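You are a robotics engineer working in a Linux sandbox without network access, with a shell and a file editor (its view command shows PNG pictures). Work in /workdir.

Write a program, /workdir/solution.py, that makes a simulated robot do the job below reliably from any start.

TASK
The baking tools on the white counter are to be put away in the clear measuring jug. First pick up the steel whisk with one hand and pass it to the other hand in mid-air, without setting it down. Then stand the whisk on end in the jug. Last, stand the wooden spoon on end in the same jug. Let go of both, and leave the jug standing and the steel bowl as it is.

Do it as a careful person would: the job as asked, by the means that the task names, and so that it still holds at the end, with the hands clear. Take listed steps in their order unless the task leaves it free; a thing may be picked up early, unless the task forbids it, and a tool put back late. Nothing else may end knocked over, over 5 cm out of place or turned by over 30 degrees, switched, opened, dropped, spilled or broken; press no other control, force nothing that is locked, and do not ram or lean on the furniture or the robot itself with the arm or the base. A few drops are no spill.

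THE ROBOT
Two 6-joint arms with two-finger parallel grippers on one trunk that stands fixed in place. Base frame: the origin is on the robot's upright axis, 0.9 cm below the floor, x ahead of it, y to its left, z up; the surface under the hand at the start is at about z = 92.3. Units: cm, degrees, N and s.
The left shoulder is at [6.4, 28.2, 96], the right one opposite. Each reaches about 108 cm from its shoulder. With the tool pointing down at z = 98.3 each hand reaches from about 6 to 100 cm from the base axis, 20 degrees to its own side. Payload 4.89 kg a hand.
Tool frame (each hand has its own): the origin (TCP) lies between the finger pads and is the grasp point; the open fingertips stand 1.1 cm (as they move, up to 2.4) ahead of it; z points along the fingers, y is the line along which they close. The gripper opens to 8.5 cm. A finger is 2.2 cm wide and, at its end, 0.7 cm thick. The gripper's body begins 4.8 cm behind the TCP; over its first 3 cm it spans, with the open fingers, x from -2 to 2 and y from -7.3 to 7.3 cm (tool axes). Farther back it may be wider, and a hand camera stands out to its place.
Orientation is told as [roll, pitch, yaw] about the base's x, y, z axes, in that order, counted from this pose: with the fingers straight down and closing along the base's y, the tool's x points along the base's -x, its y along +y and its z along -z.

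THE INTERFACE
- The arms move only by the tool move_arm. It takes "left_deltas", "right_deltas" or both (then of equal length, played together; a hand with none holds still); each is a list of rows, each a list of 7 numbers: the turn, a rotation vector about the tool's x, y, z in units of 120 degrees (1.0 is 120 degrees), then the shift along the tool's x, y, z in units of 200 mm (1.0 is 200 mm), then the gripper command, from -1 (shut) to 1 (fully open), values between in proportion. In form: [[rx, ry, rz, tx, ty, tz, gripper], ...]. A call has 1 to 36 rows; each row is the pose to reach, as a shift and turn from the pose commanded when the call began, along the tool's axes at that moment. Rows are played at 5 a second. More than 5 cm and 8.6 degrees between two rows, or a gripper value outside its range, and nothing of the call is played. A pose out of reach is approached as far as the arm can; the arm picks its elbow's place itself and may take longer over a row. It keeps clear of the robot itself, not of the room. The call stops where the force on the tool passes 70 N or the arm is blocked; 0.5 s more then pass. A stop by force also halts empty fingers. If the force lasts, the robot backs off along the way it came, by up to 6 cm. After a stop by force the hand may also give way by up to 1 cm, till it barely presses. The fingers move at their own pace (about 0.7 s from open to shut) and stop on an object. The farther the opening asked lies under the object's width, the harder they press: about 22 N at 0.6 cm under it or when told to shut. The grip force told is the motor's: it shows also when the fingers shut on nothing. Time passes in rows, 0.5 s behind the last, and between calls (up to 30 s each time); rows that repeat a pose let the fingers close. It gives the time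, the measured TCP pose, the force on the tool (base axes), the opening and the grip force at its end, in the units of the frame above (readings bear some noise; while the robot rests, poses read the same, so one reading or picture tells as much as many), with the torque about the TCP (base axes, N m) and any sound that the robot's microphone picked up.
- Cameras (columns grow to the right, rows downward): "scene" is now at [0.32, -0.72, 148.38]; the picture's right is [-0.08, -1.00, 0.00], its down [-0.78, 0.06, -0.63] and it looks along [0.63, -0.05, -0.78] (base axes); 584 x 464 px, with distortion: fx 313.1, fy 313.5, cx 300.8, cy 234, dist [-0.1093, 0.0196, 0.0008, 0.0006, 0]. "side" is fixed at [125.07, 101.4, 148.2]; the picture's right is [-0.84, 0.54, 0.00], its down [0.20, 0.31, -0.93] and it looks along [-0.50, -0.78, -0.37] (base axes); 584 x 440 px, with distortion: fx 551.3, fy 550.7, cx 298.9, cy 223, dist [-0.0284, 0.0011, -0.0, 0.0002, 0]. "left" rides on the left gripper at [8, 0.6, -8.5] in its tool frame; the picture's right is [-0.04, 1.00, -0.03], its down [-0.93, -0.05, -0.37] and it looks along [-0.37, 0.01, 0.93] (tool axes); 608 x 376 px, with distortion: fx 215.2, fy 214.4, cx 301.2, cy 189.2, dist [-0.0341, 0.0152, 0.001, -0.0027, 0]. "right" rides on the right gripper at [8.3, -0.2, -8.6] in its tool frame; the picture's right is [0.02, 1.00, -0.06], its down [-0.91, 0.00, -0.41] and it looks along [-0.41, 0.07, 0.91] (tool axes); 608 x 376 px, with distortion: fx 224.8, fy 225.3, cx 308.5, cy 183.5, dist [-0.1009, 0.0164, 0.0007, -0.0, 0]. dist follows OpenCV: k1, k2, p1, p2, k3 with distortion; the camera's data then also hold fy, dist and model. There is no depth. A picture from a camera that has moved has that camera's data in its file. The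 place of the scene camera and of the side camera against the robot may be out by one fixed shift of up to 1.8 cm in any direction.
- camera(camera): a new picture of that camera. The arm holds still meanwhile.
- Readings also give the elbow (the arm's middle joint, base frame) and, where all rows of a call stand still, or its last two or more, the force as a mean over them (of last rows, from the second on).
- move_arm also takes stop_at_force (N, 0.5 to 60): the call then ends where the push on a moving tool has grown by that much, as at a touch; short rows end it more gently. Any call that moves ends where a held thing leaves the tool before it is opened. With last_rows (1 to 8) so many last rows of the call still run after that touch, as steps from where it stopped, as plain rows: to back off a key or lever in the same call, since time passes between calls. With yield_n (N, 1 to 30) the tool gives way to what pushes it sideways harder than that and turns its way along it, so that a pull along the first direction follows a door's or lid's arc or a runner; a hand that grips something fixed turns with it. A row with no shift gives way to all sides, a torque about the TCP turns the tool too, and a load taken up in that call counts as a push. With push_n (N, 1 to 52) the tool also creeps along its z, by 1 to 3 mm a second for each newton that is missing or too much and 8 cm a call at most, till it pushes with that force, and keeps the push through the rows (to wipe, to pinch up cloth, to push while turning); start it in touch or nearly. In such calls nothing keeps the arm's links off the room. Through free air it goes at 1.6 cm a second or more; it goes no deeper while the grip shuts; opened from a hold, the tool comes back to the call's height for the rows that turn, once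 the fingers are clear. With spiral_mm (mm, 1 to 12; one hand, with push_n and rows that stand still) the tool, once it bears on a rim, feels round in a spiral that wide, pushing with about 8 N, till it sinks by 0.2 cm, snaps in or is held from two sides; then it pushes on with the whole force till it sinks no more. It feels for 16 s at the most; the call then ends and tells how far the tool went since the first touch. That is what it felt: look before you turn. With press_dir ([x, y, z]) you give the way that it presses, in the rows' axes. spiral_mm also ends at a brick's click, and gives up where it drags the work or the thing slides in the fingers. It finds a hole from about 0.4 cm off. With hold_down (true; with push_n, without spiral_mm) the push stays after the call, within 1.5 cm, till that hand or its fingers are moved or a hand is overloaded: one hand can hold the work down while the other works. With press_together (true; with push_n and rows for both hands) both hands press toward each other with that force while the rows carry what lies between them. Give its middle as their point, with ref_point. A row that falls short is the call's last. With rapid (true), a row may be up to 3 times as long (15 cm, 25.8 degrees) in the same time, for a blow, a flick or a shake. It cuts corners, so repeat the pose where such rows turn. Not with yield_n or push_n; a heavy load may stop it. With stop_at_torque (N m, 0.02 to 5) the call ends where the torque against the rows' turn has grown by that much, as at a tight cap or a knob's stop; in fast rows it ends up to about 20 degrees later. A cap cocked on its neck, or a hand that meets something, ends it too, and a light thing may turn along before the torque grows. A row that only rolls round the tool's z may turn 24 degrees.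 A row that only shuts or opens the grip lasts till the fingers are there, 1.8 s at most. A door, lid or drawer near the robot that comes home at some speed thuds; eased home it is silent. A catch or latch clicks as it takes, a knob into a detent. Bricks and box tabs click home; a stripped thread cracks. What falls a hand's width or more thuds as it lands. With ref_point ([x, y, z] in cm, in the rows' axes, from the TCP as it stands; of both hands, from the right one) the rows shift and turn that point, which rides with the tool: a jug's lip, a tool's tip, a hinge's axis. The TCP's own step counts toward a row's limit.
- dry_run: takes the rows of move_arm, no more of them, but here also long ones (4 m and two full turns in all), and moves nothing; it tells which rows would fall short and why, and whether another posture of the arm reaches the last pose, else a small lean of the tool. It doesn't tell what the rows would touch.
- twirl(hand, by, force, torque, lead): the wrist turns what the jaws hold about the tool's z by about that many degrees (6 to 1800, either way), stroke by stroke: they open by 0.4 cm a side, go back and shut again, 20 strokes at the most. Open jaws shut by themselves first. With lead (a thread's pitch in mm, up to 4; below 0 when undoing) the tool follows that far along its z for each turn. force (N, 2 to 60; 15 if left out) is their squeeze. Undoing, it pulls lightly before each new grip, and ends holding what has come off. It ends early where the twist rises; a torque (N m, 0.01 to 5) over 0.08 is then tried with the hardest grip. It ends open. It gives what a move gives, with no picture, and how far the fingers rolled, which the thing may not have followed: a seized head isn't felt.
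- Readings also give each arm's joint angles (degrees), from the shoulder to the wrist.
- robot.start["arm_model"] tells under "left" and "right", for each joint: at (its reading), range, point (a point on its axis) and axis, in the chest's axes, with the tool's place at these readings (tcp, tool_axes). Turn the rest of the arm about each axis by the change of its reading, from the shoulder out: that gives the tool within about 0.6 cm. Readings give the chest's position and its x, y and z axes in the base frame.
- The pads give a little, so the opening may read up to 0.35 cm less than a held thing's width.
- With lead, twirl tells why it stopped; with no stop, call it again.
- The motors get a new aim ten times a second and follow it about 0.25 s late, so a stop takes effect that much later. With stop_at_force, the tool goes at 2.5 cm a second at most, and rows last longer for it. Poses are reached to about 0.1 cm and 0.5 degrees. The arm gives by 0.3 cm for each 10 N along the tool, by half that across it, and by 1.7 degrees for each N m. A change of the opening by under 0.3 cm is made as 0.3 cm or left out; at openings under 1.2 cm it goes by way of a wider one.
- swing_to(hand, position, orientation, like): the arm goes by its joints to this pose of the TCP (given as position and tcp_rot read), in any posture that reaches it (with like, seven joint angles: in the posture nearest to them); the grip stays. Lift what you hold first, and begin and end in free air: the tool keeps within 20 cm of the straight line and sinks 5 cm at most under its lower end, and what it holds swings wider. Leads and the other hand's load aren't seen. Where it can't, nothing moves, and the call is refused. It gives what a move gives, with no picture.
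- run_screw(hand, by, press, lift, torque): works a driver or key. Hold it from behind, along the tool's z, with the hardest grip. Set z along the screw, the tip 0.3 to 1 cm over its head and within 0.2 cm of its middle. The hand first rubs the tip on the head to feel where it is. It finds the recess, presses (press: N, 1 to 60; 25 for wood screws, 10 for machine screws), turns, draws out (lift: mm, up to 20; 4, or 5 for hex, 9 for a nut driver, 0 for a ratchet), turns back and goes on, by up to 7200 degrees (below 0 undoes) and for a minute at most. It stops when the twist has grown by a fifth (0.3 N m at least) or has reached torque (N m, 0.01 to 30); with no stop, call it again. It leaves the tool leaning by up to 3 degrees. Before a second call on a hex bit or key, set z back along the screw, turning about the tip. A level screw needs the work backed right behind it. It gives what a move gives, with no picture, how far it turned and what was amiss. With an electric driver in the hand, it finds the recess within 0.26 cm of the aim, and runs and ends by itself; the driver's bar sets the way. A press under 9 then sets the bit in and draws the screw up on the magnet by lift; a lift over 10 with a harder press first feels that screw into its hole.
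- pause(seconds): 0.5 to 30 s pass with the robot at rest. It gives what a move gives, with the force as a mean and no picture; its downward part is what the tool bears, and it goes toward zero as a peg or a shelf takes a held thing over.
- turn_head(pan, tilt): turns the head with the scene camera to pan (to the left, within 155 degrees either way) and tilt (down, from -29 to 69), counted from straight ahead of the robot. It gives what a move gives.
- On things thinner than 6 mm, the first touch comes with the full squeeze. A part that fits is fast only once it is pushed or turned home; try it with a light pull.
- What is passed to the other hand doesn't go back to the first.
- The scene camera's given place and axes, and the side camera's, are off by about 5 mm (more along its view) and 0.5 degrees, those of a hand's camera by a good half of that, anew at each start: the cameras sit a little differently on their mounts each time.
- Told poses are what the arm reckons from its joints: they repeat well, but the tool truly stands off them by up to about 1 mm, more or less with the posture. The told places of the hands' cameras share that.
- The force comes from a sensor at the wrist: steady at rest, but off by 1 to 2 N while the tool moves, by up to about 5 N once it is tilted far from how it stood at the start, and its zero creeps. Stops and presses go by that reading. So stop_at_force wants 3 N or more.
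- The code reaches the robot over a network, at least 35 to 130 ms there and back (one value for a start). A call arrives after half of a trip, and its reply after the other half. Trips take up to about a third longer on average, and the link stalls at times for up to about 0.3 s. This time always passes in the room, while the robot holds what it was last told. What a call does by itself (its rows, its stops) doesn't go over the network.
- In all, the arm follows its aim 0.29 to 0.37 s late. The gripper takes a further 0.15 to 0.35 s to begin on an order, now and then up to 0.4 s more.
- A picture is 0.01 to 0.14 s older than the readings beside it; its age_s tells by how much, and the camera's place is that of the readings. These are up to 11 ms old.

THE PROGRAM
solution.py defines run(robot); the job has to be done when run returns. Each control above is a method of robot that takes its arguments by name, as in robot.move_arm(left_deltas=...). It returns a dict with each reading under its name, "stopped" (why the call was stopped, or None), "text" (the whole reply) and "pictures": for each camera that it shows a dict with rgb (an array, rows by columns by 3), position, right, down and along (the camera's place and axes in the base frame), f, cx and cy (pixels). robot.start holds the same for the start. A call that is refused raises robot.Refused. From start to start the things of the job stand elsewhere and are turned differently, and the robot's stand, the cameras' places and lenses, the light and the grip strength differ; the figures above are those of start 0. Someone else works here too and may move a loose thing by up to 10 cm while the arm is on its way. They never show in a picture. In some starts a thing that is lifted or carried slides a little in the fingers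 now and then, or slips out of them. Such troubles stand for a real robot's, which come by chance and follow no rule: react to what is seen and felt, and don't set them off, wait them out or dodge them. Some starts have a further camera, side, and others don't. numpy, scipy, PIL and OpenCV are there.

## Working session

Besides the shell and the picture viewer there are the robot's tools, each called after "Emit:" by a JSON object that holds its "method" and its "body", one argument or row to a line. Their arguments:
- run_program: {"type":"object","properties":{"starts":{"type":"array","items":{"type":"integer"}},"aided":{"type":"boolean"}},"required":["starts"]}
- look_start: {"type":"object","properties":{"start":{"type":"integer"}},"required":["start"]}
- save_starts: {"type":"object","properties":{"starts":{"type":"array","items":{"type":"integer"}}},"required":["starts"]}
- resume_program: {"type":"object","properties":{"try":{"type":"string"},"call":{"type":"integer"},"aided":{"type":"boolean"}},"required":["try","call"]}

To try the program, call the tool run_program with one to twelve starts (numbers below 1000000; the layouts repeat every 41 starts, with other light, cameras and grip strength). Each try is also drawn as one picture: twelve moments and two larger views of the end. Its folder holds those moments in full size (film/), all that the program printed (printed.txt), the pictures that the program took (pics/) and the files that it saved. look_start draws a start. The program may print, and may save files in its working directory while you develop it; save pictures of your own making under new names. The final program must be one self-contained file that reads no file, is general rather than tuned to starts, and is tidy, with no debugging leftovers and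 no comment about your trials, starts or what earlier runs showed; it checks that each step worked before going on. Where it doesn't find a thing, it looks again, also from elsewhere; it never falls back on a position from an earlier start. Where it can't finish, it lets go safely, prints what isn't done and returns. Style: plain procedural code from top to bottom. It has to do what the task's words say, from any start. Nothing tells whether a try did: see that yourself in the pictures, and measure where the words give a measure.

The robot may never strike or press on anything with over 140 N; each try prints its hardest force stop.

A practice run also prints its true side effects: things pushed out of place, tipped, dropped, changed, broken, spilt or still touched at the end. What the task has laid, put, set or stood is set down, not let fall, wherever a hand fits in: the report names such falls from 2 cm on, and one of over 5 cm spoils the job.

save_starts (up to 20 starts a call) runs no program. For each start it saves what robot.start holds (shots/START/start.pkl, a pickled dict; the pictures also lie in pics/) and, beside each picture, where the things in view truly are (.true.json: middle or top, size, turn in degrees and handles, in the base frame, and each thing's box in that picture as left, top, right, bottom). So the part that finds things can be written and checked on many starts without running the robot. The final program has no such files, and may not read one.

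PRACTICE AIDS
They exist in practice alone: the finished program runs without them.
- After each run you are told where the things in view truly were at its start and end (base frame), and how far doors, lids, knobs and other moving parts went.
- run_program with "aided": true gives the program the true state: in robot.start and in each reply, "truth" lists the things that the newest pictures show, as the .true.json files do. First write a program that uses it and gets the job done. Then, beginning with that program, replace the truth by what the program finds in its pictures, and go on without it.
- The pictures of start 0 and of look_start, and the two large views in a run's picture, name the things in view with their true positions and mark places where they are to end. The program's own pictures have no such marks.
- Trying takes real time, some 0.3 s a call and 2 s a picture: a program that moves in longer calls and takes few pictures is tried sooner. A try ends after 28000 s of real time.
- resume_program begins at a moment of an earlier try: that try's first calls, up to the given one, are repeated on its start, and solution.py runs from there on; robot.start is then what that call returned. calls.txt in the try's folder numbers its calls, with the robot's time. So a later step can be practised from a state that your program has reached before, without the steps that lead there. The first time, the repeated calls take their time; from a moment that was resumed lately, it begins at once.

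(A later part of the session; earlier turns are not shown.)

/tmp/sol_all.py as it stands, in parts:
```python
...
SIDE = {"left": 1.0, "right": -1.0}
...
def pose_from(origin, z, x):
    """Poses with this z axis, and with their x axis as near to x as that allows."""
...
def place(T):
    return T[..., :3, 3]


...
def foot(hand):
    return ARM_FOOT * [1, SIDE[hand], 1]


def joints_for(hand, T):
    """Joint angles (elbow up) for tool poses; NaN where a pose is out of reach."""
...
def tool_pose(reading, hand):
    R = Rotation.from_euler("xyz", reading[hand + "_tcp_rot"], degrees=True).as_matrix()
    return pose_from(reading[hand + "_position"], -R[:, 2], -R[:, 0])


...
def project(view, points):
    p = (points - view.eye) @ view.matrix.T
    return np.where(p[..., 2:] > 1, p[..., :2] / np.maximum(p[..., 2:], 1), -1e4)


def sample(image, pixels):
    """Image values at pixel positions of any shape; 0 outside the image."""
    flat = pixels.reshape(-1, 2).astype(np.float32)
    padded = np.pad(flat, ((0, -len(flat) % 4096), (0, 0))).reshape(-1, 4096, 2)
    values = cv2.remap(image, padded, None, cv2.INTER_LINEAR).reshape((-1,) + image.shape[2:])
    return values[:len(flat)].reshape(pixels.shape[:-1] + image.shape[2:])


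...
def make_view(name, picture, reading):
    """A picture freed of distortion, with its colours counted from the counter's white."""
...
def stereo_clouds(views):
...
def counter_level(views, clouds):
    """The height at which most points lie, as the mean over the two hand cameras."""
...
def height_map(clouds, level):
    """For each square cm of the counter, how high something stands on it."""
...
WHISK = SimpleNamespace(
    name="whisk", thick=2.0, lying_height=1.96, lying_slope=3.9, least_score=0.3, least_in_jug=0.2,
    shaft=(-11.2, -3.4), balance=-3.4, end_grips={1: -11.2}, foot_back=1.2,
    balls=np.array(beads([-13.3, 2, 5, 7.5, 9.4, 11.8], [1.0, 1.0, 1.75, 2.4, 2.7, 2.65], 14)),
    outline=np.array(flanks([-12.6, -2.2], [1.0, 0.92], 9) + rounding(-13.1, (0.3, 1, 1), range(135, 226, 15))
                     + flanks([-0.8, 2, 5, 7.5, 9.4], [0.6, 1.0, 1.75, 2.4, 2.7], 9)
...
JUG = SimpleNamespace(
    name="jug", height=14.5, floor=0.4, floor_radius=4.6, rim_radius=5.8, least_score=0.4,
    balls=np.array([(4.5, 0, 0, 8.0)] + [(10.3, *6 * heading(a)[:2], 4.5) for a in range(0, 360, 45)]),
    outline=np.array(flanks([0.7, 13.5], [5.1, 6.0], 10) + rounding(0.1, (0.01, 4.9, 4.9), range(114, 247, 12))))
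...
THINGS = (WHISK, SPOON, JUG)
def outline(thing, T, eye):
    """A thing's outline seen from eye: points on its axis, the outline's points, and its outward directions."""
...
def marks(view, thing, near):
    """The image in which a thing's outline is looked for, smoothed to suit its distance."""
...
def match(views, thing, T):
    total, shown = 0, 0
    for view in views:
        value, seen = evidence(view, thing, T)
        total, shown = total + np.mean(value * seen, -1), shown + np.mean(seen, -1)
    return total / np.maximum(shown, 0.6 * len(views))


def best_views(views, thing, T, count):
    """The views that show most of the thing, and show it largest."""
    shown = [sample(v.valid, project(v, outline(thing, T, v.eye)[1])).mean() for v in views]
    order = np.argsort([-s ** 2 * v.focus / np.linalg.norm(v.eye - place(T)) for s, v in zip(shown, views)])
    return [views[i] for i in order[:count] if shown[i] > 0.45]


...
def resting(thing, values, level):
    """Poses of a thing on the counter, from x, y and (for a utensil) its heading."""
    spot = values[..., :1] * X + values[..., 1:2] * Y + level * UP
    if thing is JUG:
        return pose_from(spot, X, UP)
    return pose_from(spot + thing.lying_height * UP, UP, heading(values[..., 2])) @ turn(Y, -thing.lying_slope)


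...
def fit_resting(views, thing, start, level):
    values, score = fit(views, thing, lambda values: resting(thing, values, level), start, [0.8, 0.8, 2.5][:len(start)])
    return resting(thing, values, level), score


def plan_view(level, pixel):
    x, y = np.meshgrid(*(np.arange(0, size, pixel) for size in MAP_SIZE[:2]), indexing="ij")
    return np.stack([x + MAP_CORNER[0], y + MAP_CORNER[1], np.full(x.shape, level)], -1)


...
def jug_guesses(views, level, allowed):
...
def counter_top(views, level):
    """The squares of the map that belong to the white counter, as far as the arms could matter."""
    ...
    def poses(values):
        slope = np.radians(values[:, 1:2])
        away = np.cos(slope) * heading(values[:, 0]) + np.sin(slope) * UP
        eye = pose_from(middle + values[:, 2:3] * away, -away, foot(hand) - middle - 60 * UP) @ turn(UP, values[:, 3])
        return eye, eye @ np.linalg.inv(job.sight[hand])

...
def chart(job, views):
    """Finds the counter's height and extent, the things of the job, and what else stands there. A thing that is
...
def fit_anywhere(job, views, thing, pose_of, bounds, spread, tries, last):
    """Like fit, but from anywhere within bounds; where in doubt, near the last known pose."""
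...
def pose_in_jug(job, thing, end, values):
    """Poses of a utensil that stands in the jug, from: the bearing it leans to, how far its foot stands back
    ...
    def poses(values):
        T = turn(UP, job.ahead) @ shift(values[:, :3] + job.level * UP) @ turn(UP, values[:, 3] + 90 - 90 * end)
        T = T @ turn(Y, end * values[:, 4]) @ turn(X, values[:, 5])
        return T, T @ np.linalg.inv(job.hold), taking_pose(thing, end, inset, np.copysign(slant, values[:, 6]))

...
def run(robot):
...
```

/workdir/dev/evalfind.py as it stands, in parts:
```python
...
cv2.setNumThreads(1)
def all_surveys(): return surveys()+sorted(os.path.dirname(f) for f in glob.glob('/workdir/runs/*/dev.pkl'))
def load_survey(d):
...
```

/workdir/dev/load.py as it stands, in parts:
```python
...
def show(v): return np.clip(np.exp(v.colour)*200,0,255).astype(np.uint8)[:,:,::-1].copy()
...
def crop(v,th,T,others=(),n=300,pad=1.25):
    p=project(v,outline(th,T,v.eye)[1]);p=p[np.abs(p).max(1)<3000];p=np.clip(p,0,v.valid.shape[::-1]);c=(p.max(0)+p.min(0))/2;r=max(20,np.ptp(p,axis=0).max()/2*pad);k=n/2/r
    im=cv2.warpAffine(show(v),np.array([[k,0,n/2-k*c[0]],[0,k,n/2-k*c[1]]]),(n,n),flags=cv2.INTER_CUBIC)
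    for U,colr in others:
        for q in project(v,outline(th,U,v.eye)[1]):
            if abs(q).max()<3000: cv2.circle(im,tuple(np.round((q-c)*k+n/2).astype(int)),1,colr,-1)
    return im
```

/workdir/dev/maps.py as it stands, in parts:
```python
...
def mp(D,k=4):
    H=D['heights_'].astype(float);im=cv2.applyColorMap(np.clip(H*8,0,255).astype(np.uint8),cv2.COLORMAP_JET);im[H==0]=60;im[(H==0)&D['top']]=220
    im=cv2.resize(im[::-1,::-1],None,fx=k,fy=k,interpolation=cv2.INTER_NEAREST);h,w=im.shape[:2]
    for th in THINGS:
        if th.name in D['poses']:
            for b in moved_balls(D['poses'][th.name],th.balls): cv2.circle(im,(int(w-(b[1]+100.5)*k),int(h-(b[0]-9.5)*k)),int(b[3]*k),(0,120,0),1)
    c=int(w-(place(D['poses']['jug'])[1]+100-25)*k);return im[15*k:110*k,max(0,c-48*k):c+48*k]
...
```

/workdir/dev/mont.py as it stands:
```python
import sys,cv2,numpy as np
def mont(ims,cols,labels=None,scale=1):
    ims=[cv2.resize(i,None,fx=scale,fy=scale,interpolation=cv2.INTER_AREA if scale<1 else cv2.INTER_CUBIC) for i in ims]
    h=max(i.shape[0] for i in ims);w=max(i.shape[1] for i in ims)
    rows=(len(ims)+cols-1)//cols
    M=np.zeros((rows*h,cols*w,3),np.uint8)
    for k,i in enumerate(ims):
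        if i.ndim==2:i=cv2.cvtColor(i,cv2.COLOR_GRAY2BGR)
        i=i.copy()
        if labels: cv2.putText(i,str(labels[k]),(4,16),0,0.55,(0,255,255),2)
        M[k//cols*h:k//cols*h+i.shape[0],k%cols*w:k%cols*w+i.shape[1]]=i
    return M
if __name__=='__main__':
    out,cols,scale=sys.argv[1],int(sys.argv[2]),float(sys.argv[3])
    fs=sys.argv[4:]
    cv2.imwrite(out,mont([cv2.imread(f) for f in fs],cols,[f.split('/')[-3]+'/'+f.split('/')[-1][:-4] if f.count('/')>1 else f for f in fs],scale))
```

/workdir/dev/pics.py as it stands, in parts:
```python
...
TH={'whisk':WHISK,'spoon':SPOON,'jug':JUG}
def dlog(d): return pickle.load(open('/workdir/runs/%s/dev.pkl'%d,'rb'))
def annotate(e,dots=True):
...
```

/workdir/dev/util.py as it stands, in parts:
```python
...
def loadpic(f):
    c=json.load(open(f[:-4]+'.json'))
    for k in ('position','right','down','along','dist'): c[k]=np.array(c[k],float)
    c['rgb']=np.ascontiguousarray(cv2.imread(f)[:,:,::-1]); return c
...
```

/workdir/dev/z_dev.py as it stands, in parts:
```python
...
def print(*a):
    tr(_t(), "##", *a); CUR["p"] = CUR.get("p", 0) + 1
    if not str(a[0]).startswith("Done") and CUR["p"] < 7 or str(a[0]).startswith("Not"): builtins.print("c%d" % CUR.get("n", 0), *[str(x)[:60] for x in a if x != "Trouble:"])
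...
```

```bash
cd /workdir; cat dev/maps.py dev/util.py | head -60; cat runs/022_start269/pics/000_left.json | cut -c1-300
```

```text
import sys;sys.path.insert(0,'/workdir/dev')
from load import *
def mp(D,k=4):
    H=D['heights_'].astype(float);im=cv2.applyColorMap(np.clip(H*8,0,255).astype(np.uint8),cv2.COLORMAP_JET);im[H==0]=60;im[(H==0)&D['top']]=220
    im=cv2.resize(im[::-1,::-1],None,fx=k,fy=k,interpolation=cv2.INTER_NEAREST);h,w=im.shape[:2]
    for th in THINGS:
        if th.name in D['poses']:
            for b in moved_balls(D['poses'][th.name],th.balls): cv2.circle(im,(int(w-(b[1]+100.5)*k),int(h-(b[0]-9.5)*k)),int(b[3]*k),(0,120,0),1)
    c=int(w-(place(D['poses']['jug'])[1]+100-25)*k);return im[15*k:110*k,max(0,c-48*k):c+48*k]
if __name__=='__main__':
    A=sys.argv[1:];cv2.imwrite('/tmp/a.png',mont([mp(pickle.load(open('/workdir/data/jobs/%s.pkl'%a if a.isdigit() else '/workdir/runs/%s/job.pkl'%a,'rb'))) for a in A],min(4,len(A)),A))
import sys,json,pickle,glob,os
sys.path.insert(0,'/workdir/dev')
import numpy as np, cv2
from mont import mont
np.set_printoptions(precision=2,suppress=True,linewidth=170)
def loadpic(f):
    c=json.load(open(f[:-4]+'.json'))
    for k in ('position','right','down','along','dist'): c[k]=np.array(c[k],float)
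    c['rgb']=np.ascontiguousarray(cv2.imread(f)[:,:,::-1]); return c
def proj(c,P):
    d=np.asarray(P,float)-c['position']
    z=d@c['along'];x=d@c['right']/z;y=d@c['down']/z
    k1,k2,p1,p2,k3=c['dist'];r=x*x+y*y;g=1+r*(k1+r*(k2+r*k3))
    return np.stack([c['cx']+c['f']*(x*g+2*p1*x*y+p2*(r+2*x*x)),c['cy']+c['fy']*(y*g+p1*(r+2*y*y)+2*p2*x*y)],-1)
def ortho(c,o,a,b,ra,rb,res):
    u,v=np.meshgrid(np.arange(*ra,res),np.arange(*rb,res))
    q=proj(c,o+u[...,None]*a+v[...,None]*b).astype(np.float32)
    return cv2.remap(c['rgb'],q[...,0],q[...,1],cv2.INTER_CUBIC)[:,:,::-1].copy()
def truth(s):
    T={}
    for f in glob.glob(f'/workdir/shots/{s}/pics/*.true.json'):
        for t in json.load(open(f))['things']: T[t['name']]=t
    return T
def hd(a): return np.array([np.cos(np.radians(a)),np.sin(np.radians(a)),0])
{"position": [36.36, 64.94, 132.58], "right": [-0.0014, 0.9976, -0.0688], "down": [0.8795, 0.0339, 0.4745], "along": [0.4757, -0.0598, -0.8775], "f": 231.3, "cx": 298.9, "cy": 183.2, "fy": 232.1, "dist": [-0.0875, 0.0207, 0.0012, -0.0001, 0], "model": "radial", "age_s": 0.038}
```

Emit:
{"method": "save_starts", "body": {
  "starts": [267,268,269,276]
}}

```text
shots/267: start.pkl, pics/000_scene.true.json, pics/000_right.true.json, pics/000_left.true.json, pics/000_side.true.json
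shots/268: start.pkl, pics/000_scene.true.json, pics/000_right.true.json, pics/000_left.true.json, pics/000_side.true.json
shots/269: start.pkl, pics/000_scene.true.json, pics/000_right.true.json, pics/000_left.true.json, pics/000_side.true.json
shots/276: start.pkl, pics/000_scene.true.json, pics/000_right.true.json, pics/000_left.true.json, pics/000_side.true.json
```

```bash
cd /workdir; cat > dev/unaided.py <<'E'
import sys;sys.path.insert(0,'/workdir/dev')
from load import *
def unaided_views(run):
    st=pickle.load(open('/workdir/shots/%s/start.pkl'%run.split('start')[1],'rb'))
    def cam(p): return pose_from(p['position'],p['along'],p['right'])
    mount={h:np.linalg.inv(tool_pose(st,h))@cam(st['pictures'][h]) for h in SIDE}
    r={k:v for k,v in st.items() if k!='pictures'};V=[]
    for f in sorted(glob.glob('/workdir/runs/%s/pics/*.png'%run)):
        if '/000_' in f: continue
        h=f.split('_')[-1][:-4];p=loadpic(f);T=cam(p)@np.linalg.inv(mount[h]);q=joints_for(h,T)
        r=dict(r);r[h+'_position']=place(T);r[h+'_tcp_rot']=Rotation.from_matrix(T[:3,:3]@np.diag([-1,1,-1])).as_euler('xyz',degrees=True)
        if not np.isnan(q).any(): r[h+'_joint angles']=np.insert(q,2,0)
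        v=make_view(h,p,r);v.file=os.path.basename(f);V.append(v)
    return V
E
cat > /tmp/z.py <<'E'
from unaided import *
from maps import mp
V=unaided_views('022_start269')[:16]
job=SimpleNamespace(poses={},lost={t.name for t in THINGS},done=set())
chart(job,V)
print(job.level,{k:place(T) for k,T in job.poses.items()})
D=dict(vars(job));D['heights_']=(job.room==0).sum(-1)
C=stereo_clouds(V);H=height_map(C,job.level)
print(H[41:55,127:141].astype(int))
ims=[cv2.resize(mp(D),(300,300))]
for v,c in zip(V,C):
    p=project(v,np.array([57.8,33.6,96]));k=2.5
    im=cv2.warpAffine(show(v),np.array([[k,0,150-k*p[0]],[0,k,150-k*p[1]]]),(300,300))
    near=c[(np.linalg.norm(c[:,:2]-[57.8,33.6],axis=1)<7)&(c[:,2]>job.level+3.5)]
    for q in project(v,near): cv2.circle(im,tuple(((q-p)*k+150).astype(int)),1,(0,255,0),-1)
    ims.append(im)
cv2.imwrite('/tmp/a.png',mont(ims,6,['map']+[v.file for v in V],0.85))
E
OMP_NUM_THREADS=1 PYTHONPATH=dev python3 /tmp/z.py
```

```text
Traceback (most recent call last):
  File "/tmp/z.py", line 1, in <module>
    from unaided import *
  File "/workdir/dev/unaided.py", line 2, in <module>
    from load import *
  File "/workdir/dev/load.py", line 1, in <module>
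    from util import *
  File "/workdir/dev/util.py", line 3, in <module>
    import numpy as np, cv2
ModuleNotFoundError: No module named 'cv2'
```

View /tmp/a.png

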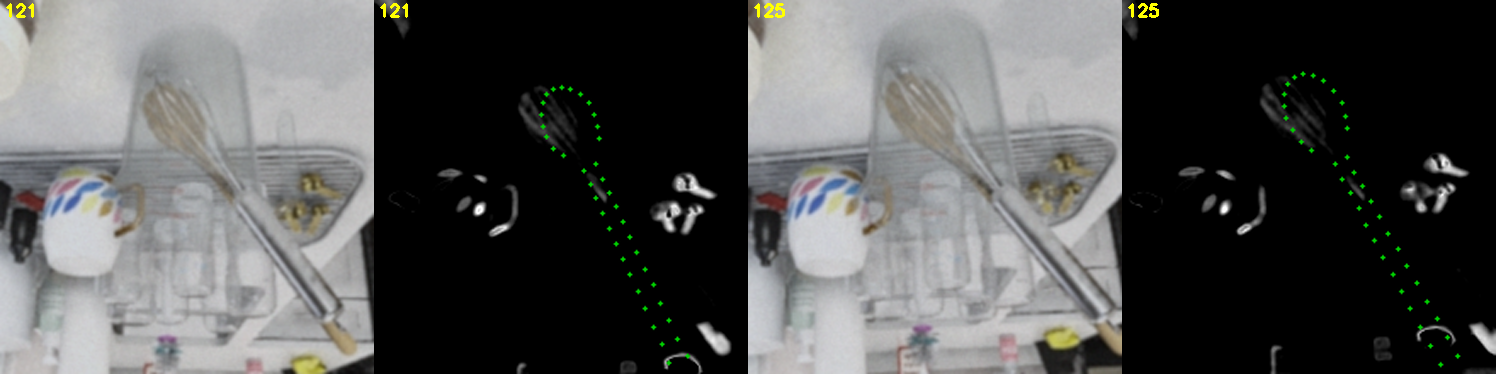

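```bash
cd /workdir; sed -i "1i import sys;sys.path.insert(0,'/workdir/dev')" /tmp/z.py; OMP_NUM_THREADS=1 python3 /tmp/z.py
```

```text
89.84999999999944 {'whisk': array([79.63, 39.44, 91.81]), 'spoon': array([59.91, 60.05, 90.55]), 'jug': array([72.27, 76.66, 89.85])}
[[ 0  0  0  0  0  0  0  0  0  0  0  0  0  0]
 [ 0  0  0  0  0  0  0  4  4  0  0  0  0  0]
 [ 0  0  0  0  4  9  9  9  9  0  0  0  0  0]
 [ 0  0  0  5  9  9 12 12 12 12  0  0  0  0]
 [ 0  0  4 10 11 10 12 12 12 12 12 10  0  0]
 [ 0  0  7 11 12 10  9 12 12 12 12 11  0  0]
 [ 0  0 11 12 12 10  0  0 12 12 12 11  0  0]
 [ 0  0  7 10  9  0  0  0 13 13 12  8  0  0]
 [ 0  0  7 10 10  0  0  0 13 13 12  8  8  0]
 [ 0  0  9 10 10  0  0  0 11 12  9  8  8  0]
 [ 0  0  9 10  8  8  0  0  0  0  9  9  0  0]
 [ 0  0  0  8  7  6  0 11  0  0  0  0  0  0]
 [ 0  0  0  0  0  6  0  0  0  0  0  0  0  0]
 [ 0  0  0  4  0  0  0  0  0  0  0  0  0  0]]
```

View /tmp/a.png

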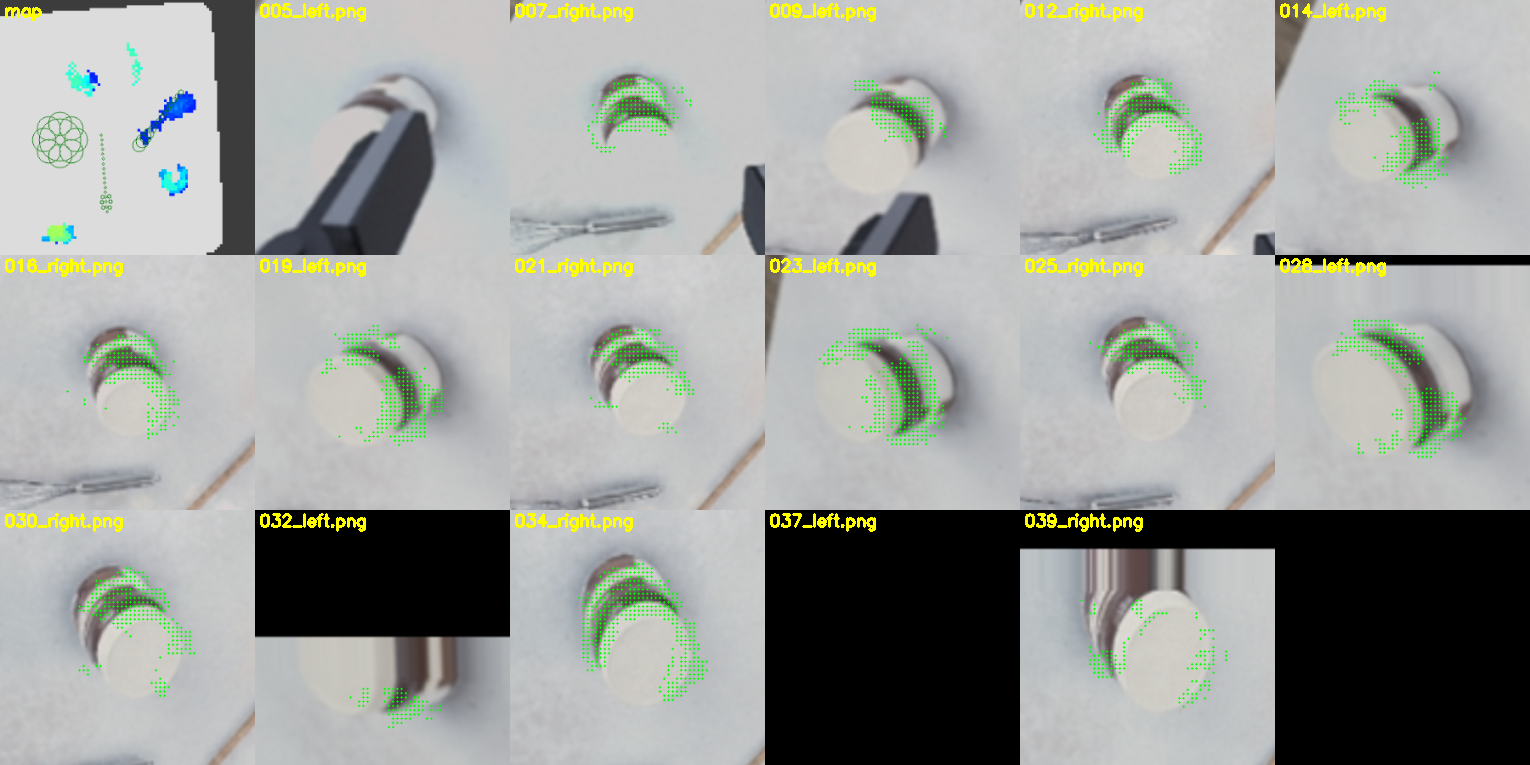

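```bash
cd /workdir; cat > /tmp/z.py <<'E'
import sys;sys.path.insert(0,'/workdir/dev')
from unaided import *
V=unaided_views('022_start268')
print([v.file for v in V[16:34]])
job=SimpleNamespace(poses={'jug':resting(JUG,np.array([88.4,28.3]),90.8)},lost=set(),done=set(),random=np.random.default_rng(0),level=90.8)
ims=[];lab=[]
for i in range(24,30,2):
    W=V[i:i+2]
    job.poses['whisk']=pose_in_jug(job,WHISK,1,np.array([-135,1.2,0,0,4.7]))
    pose_of=lambda v:pose_in_jug(job,WHISK,1,v)
    room = JUG.floor_radius + 0.8 - 2.65
    val,s=fit_anywhere(job,W,WHISK,pose_of,[(-200, 200), (1.4, room), (-room, room), (-100, 100), (4, 5.5)],[4, 0.4, 0.4, 15, 0.3],5000,job.poses['whisk'])
    val2,s2=fit_anywhere(job,W,WHISK,pose_of,[(-200, 200), (-3, 4), (-4, 4), (-100, 100), (3, 8)],[4, 0.4, 0.4, 15, 0.3],5000,job.poses['whisk'])
    print(val,s,place(pose_of(val)),[match([v],WHISK,pose_of(val)).round(2) for v in W]);print('  ',val2,s2,place(pose_of(val2)))
    for v in W:
        ims.append(crop(v,WHISK,pose_of(val),[(pose_of(val),(0,0,255))],n=480));lab.append(v.file)
cv2.imwrite('/tmp/a.png',mont(ims,3,lab,1))
E
OMP_NUM_THREADS=1 python3 /tmp/z.py
```

```text
['044_right.png', '047_right.png', '056_right.png', '061_left.png', '062_right.png', '075_right.png', '076_left.png', '082_right.png', '090_left.png', '092_right.png', '094_left.png', '097_left.png', '099_left.png', '103_right.png', '105_right.png', '114_right.png', '119_left.png', '120_right.png']
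[-145.27    2.76   -2.62   75.8     4.93] 0.43650702069080827 [ 85.12  26.53 103.47] [np.float64(0.41), np.float64(0.46)]
   [-144.32    3.     -2.78   -9.52    4.91] 0.4372075553705126 [ 85.22  26.59 103.37]
[-147.58    2.73   -2.03  -27.87    4.73] 0.43561251921015165 [ 85.17  26.6  103.63] [np.float64(0.43), np.float64(0.44)]
   [-129.2     1.3     1.19   68.04    5.7 ] 0.4179667230893185 [ 85.46  24.46 103.88]
[-142.      2.5    -1.15   65.55    4.94] 0.4943363434024338 [ 85.22  26.02 103.71] [np.float64(0.5), np.float64(0.0)]
   [-141.28    2.57   -1.17  -33.8     4.93] 0.49465492652841936 [ 85.27  26.01 103.69]
```

View /tmp/a.png

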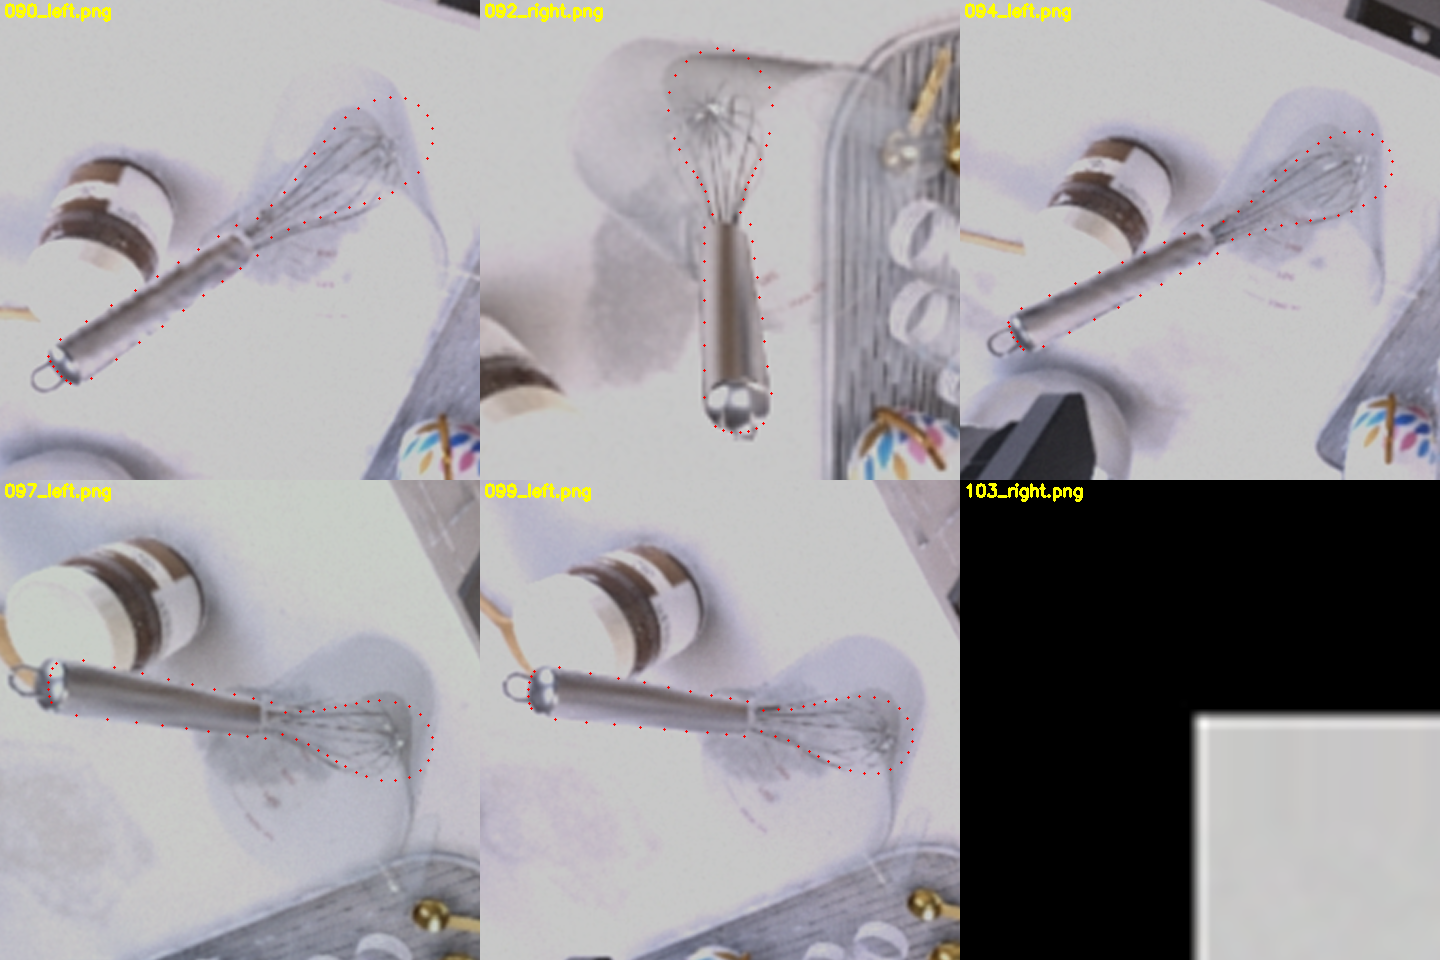

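```bash
cd /workdir; ls runs/022_start268/pics | grep png | sed -n 36,62p | tr '\n' ' '
```

```text
114_right.png 119_left.png 120_right.png 131_right.png 132_left.png 137_right.png 138_left.png 143_right.png 150_left.png 152_right.png 154_left.png 156_left.png 158_left.png 161_left.png 163_right.png 165_left.png 167_right.png 169_left.png 171_right.png 173_left.png 176_right.png 178_left.png 180_right.png 182_left.png 184_right.png 186_left.png 188_right.png 
```

```bash
cd /workdir; cat > /tmp/z.py <<'E'
import sys;sys.path.insert(0,'/workdir/dev')
from unaided import *
V=unaided_views('022_start268')[:62]
N={int(v.file[:3]):v for v in V}
T=resting(JUG,np.array([88.4,28.3]),90.8)
ims=[];lab=[]
for n in (75,82,90,92,94,97,99,131,137,143,150,152,154,156,158):
    U,s=fit_resting([N[n]],JUG,(88.4,28.3),90.8);print(n,place(U),round(s,2))
    ims.append(crop(N[n],JUG,T,[(T,(0,0,255))] if n in (75,150) else [],n=300,pad=1.5));lab.append('%d %.2f'%(n,s))
i=V.index(N[161]);job=SimpleNamespace(poses={'jug':T},lost={t.name for t in THINGS},done=set())
f=G['find']
def fw(*a):
    r=f(*a);print(a[1].name,place(r[0]),r[1]);return r
G['find']=fw
chart(job,V[:16]);chart(job,V[i:i+16])
cv2.imwrite('/tmp/a.png',mont(ims,5,lab,1))
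E
OMP_NUM_THREADS=1 python3 /tmp/z.py
```

```text
75 [88.4 28.3 90.8] 0.0
82 [88.17 28.76 90.8 ] 0.58
90 [89.   28.13 90.8 ] 0.22
92 [88.89 29.06 90.8 ] 0.46
94 [88.82 28.24 90.8 ] 0.42
97 [88.53 28.28 90.8 ] 0.44
99 [88.71 28.26 90.8 ] 0.37
131 [88.01 28.44 90.8 ] 0.5
137 [87.91 28.64 90.8 ] 0.53
143 [87.95 28.65 90.8 ] 0.49
150 [89.11 28.32 90.8 ] 0.26
152 [88.65 28.86 90.8 ] 0.55
154 [88.74 28.23 90.8 ] 0.51
156 [88.87 28.42 90.8 ] 0.32
158 [89.14 28.29 90.8 ] 0.21Traceback (most recent call last):
  File "/tmp/z.py", line 10, in <module>
    i=V.index(N[161]);job=SimpleNamespace(poses={'jug':T},lost={t.name for t in THINGS},done=set())
ValueError: The truth value of an array with more than one element is ambiguous. Use a.any() or a.all()
```

```bash
cd /workdir; sed -i 's/i=V.index(N\[161\])/i=list(N).index(161)/; s/;print(n,place(U),round(s,2))//' /tmp/z.py; OMP_NUM_THREADS=1 python3 /tmp/z.py
```

```text
whisk [56.71 -2.48 92.56] 0.45453070866052686
spoon [88.41 -8.51 91.3 ] 0.616621474248252
jug [88.58 28.68 90.6 ] 0.417353826862855
whisk [107.45 -67.76  92.31] 0.27866833433002497
spoon [105.82  39.79  91.05] 0.14200921286659193
jug [ 71.33 -39.16  90.35] 0.4118593905078316
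```

View /tmp/a.png

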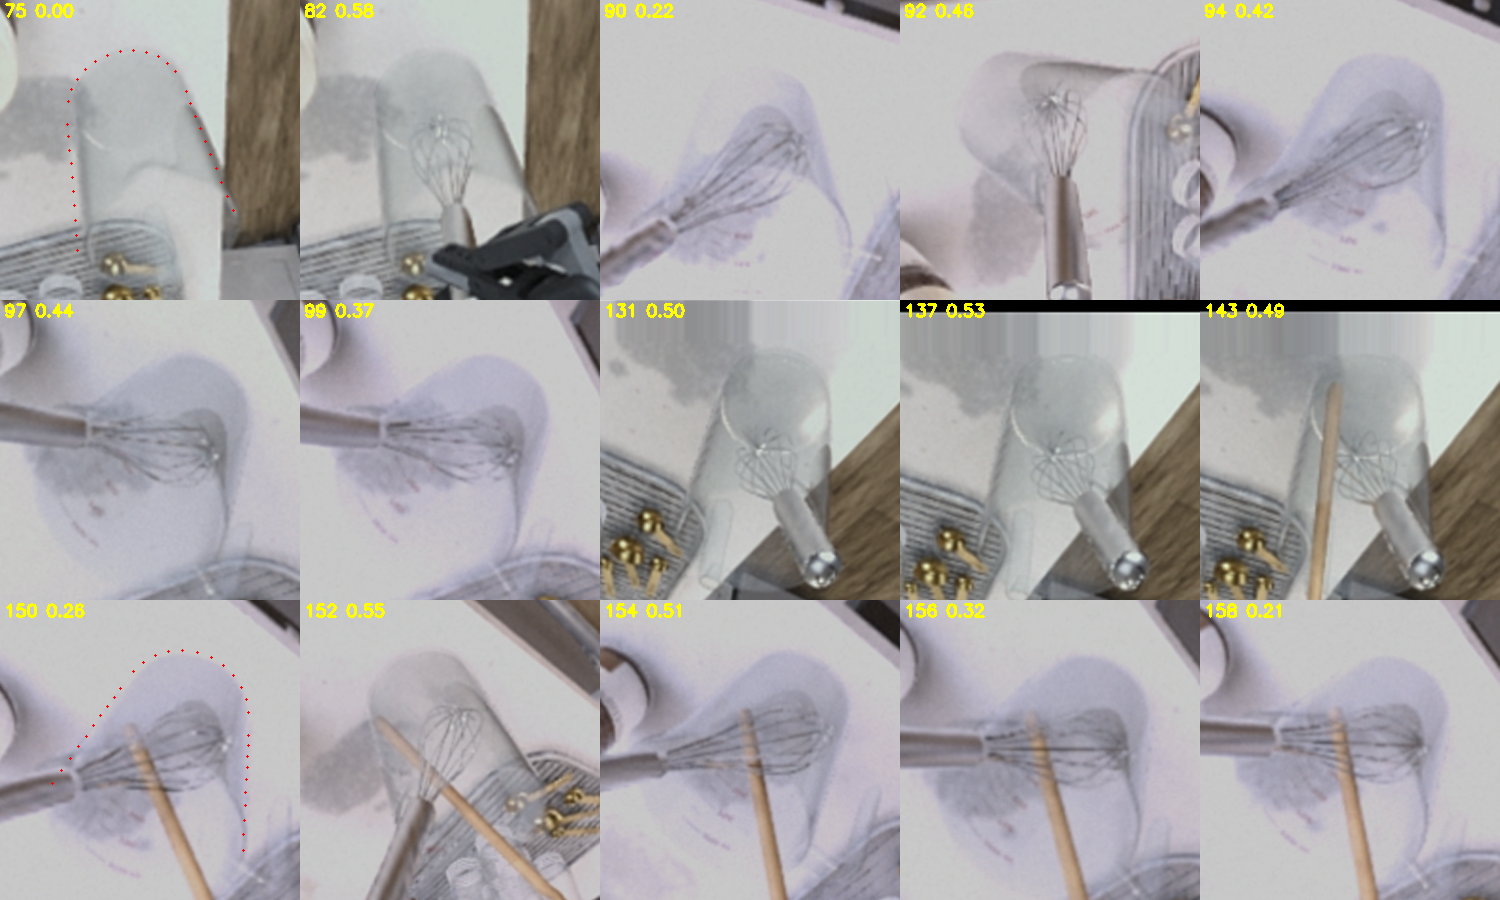

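```bash
cd /workdir; free -g | head -2; df -h /tmp | tail -1; cat > dev/cachejug.py <<'E'
import sys;sys.path.insert(0,'/workdir/dev')
from unaided import *
from multiprocessing import Pool
os.makedirs('/workdir/data/jug',exist_ok=True)
UN={'022_start267':(51.7,87.0,92.4),'022_start268':(88.4,28.3,91.2),'022_start269':(71.8,76.4,90.8),'022_start276':(103.2,15.8,92.5)}
def pack(v): return dict(vars(v),colour=v.colour.astype(np.float16),grey=None,valid=v.valid.astype(bool),marks={})
def one(run):
    out='/workdir/data/jug/%s.pkl'%run
    if os.path.exists(out): return
    try:
        if run in UN: V=unaided_views(run)[:16];t=UN[run]
        else:
            L=pickle.load(open('/workdir/runs/%s/dev.pkl'%run,'rb'))[:16]
            if len(L)<16 or any('survey' not in e['who'] for e in L): return
            V=[make_view(e['cam'],e['pic'],e['reading']) for e in L];t=[e['truth']['jug']['top'] for e in L if 'jug' in e['truth']][-1]
        C=stereo_clouds(V);level=counter_level(V,C)
        pickle.dump(dict(V=[pack(v) for v in V[6::3]+V[-2:-1]],level=level,top=counter_top(V,level),H=height_map(C,level),t=np.array(t)),open(out,'wb'))
    except Exception as e: print(run,repr(e)[:80])
if __name__=='__main__':
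    R={}
    for f in sorted(glob.glob('/workdir/runs/*/dev.pkl')): r=f.split('/')[-2];R[r.split('start')[1]]=r
    R=list(UN)+list(R.values());print(len(R))
    with Pool(2) as p: p.map(one,R,1)
E
time OMP_NUM_THREADS=1 timeout 570 python3 dev/cachejug.py; ls data/jug | wc -l; du -sh data/jug
```

```text
               total        used        free      shared  buff/cache   available
Mem:               3           0           3           0           0           3
/dev/vda        252G  7.3G   74G   9% /
95
95
938M	data/jug
real	5m2.729s
user	9m46.030s
sys	0m7.872s
```

```bash
cd /workdir; cat > dev/evaljug.py <<'E'
import sys;sys.path.insert(0,'/workdir/dev')
from load import *
from multiprocessing import Pool
def unpack(d):
    v=SimpleNamespace(**d);v.colour=v.colour.astype(np.float32);v.grey=v.colour.mean(-1);v.valid=v.valid.astype(np.float32);return v
def one(f):
    D=pickle.load(open(f,'rb'));V=[unpack(d) for d in D['V']];sq=plan_view(D['level'],1.0)
    near=D['top']&(np.minimum(*(np.linalg.norm(sq-foot(h),axis=-1) for h in SIDE))<116)
    out=[]
    for g in jug_guesses(V,D['level'],near):
        T,s=fit_resting(V,JUG,g,D['level']);r=np.linalg.norm((sq-place(T))[...,:2],axis=-1)
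        S=[]
        for v in best_views(V,JUG,T,5):
            image=marks(v,JUG,place(T));c,e,o=outline(JUG,T,v.eye);at=project(v,e);seen=sample(v.valid,at)
            step=(project(v,e+0.1*o)-at)*10;step=step*np.maximum(1,3.2/np.maximum(np.linalg.norm(step,axis=-1,keepdims=True),0.1))
            S.append(dict(hand=v.name,seen=seen,p=np.array([sample(image,at+k*step) for k in (-1.8,-0.4,0.4,1.8)]),c=np.array([sample(v.colour,project(v,c+k*(e-c))) for k in (0,0.4,0.75)])))
        out.append(dict(run=os.path.basename(f)[9:-4],true=np.linalg.norm(place(T)[:2]-D['t'][:2]),at=place(T),s=s,inside=(D['H'][r<7]>0).mean(),ring=(D['H'][(r>7.5)&(r<10)]>0).mean(),tall=(D['H'][r<8]>17).mean(),S=S))
    return out
if __name__=='__main__':
    with Pool(2) as p: O=sum(p.map(one,sorted(glob.glob('/workdir/data/jug/*.pkl'))),[])
    pickle.dump(O,open('/tmp/jugc.pkl','wb'))
    fm=lambda o:'%s:%.2f i%.2f r%.2f t%.2f'%(o['run'],o['s'],o['inside'],o['ring'],o['tall'])
    Tr={}
    for o in O:
        if o['true']<2 and o['s']>Tr.get(o['run'],dict(s=-1))['s']: Tr[o['run']]=o
    print(len(Tr),'true low',' | '.join(fm(o) for o in sorted(Tr.values(),key=lambda o:o['s'])[:10]))
    print('true inside',np.percentile([o['inside'] for o in Tr.values()],[50,90,97,100]),'ring',np.percentile([o['ring'] for o in Tr.values()],[50,90,97,100]),'err',np.percentile([o['true'] for o in Tr.values()],[50,90,100]))
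    print('false high',' | '.join(fm(o)+' d%.0f'%o['true'] for o in sorted([o for o in O if o['true']>3],key=lambda o:-o['s'])[:20]))
E
time OMP_NUM_THREADS=1 python3 dev/evaljug.py
```

```text
95 true low 268:0.42 i0.35 r0.08 t0.00 | 240:0.45 i0.32 r0.06 t0.00 | 262:0.46 i0.42 r0.16 t0.00 | 221:0.51 i0.38 r0.12 t0.00 | 236:0.51 i0.44 r0.12 t0.00 | 16:0.52 i0.60 r0.21 t0.00 | 18:0.54 i0.51 r0.08 t0.00 | 251:0.54 i0.49 r0.11 t0.00 | 259:0.54 i0.62 r0.11 t0.00 | 264:0.54 i0.48 r0.03 t0.00
true inside [0.47 0.62 0.71 0.77] ring [0.11 0.19 0.23 0.25] err [0.33 0.57 1.38]
false high 23:0.47 i0.51 r0.40 t0.00 d47 | 23:0.47 i0.51 r0.43 t0.00 d47 | 145:0.44 i0.73 r0.21 t0.45 d70 | 257:0.44 i0.23 r0.29 t0.00 d23 | 257:0.43 i0.23 r0.29 t0.00 d23 | 229:0.42 i0.35 r0.34 t0.00 d30 | 151:0.41 i0.63 r0.18 t0.26 d30 | 40:0.41 i0.31 r0.39 t0.00 d30 | 234:0.40 i0.28 r0.27 t0.00 d32 | 18:0.40 i0.28 r0.19 t0.00 d28 | 263:0.40 i0.35 r0.42 t0.00 d24 | 227:0.39 i0.80 r0.21 t0.51 d70 | 241:0.39 i0.35 r0.43 t0.00 d25 | 253:0.39 i0.00 r0.04 t0.00 d27 | 276:0.39 i0.43 r0.45 t0.00 d23 | 235:0.38 i0.19 r0.40 t0.00 d23 | 238:0.38 i0.29 r0.40 t0.00 d22 | 140:0.38 i0.16 r0.21 t0.00 d24 | 225:0.38 i0.34 r0.21 t0.00 d27 | 219:0.38 i0.34 r0.34 t0.00 d25
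real	0m53.894s
user	1m40.516s
sys	0m5.165s
```

```bash
cd /workdir; cat > /tmp/z.py <<'E'
import sys;sys.path.insert(0,'/workdir/dev')
from evaljug import *
O=pickle.load(open('/tmp/jugc.pkl','rb'))
F=[];seen=set()
for o in sorted([o for o in O if o['true']>3],key=lambda o:-o['s']):
    if o['run'] not in seen: F.append(o);seen.add(o['run'])
Tr={}
for o in O:
    if o['true']<2 and o['s']>Tr.get(o['run'],dict(s=-1))['s']: Tr[o['run']]=o
ims=[];lab=[]
for o in sorted(Tr.values(),key=lambda o:o['s'])[:8]+F[:12]:
    D=pickle.load(open(glob.glob('/workdir/data/jug/*start%s.pkl'%o['run'])[0],'rb'));V=[unpack(d) for d in D['V']];T=resting(JUG,o['at'][:2],D['level'])
    for h in SIDE:
        b=best_views([v for v in V if v.name==h],JUG,T,1)
        ims.append(crop(b[0],JUG,T,[(T,(0,0,255))],n=190,pad=1.5) if b else np.zeros((190,190,3),np.uint8));lab.append('%s %.2f'%(o['run'],match(b,JUG,T) if b else 0))
cv2.imwrite('/tmp/a.png',mont(ims,8,lab,1))
E
OMP_NUM_THREADS=1 python3 /tmp/z.py
```

```text
(no output)
```

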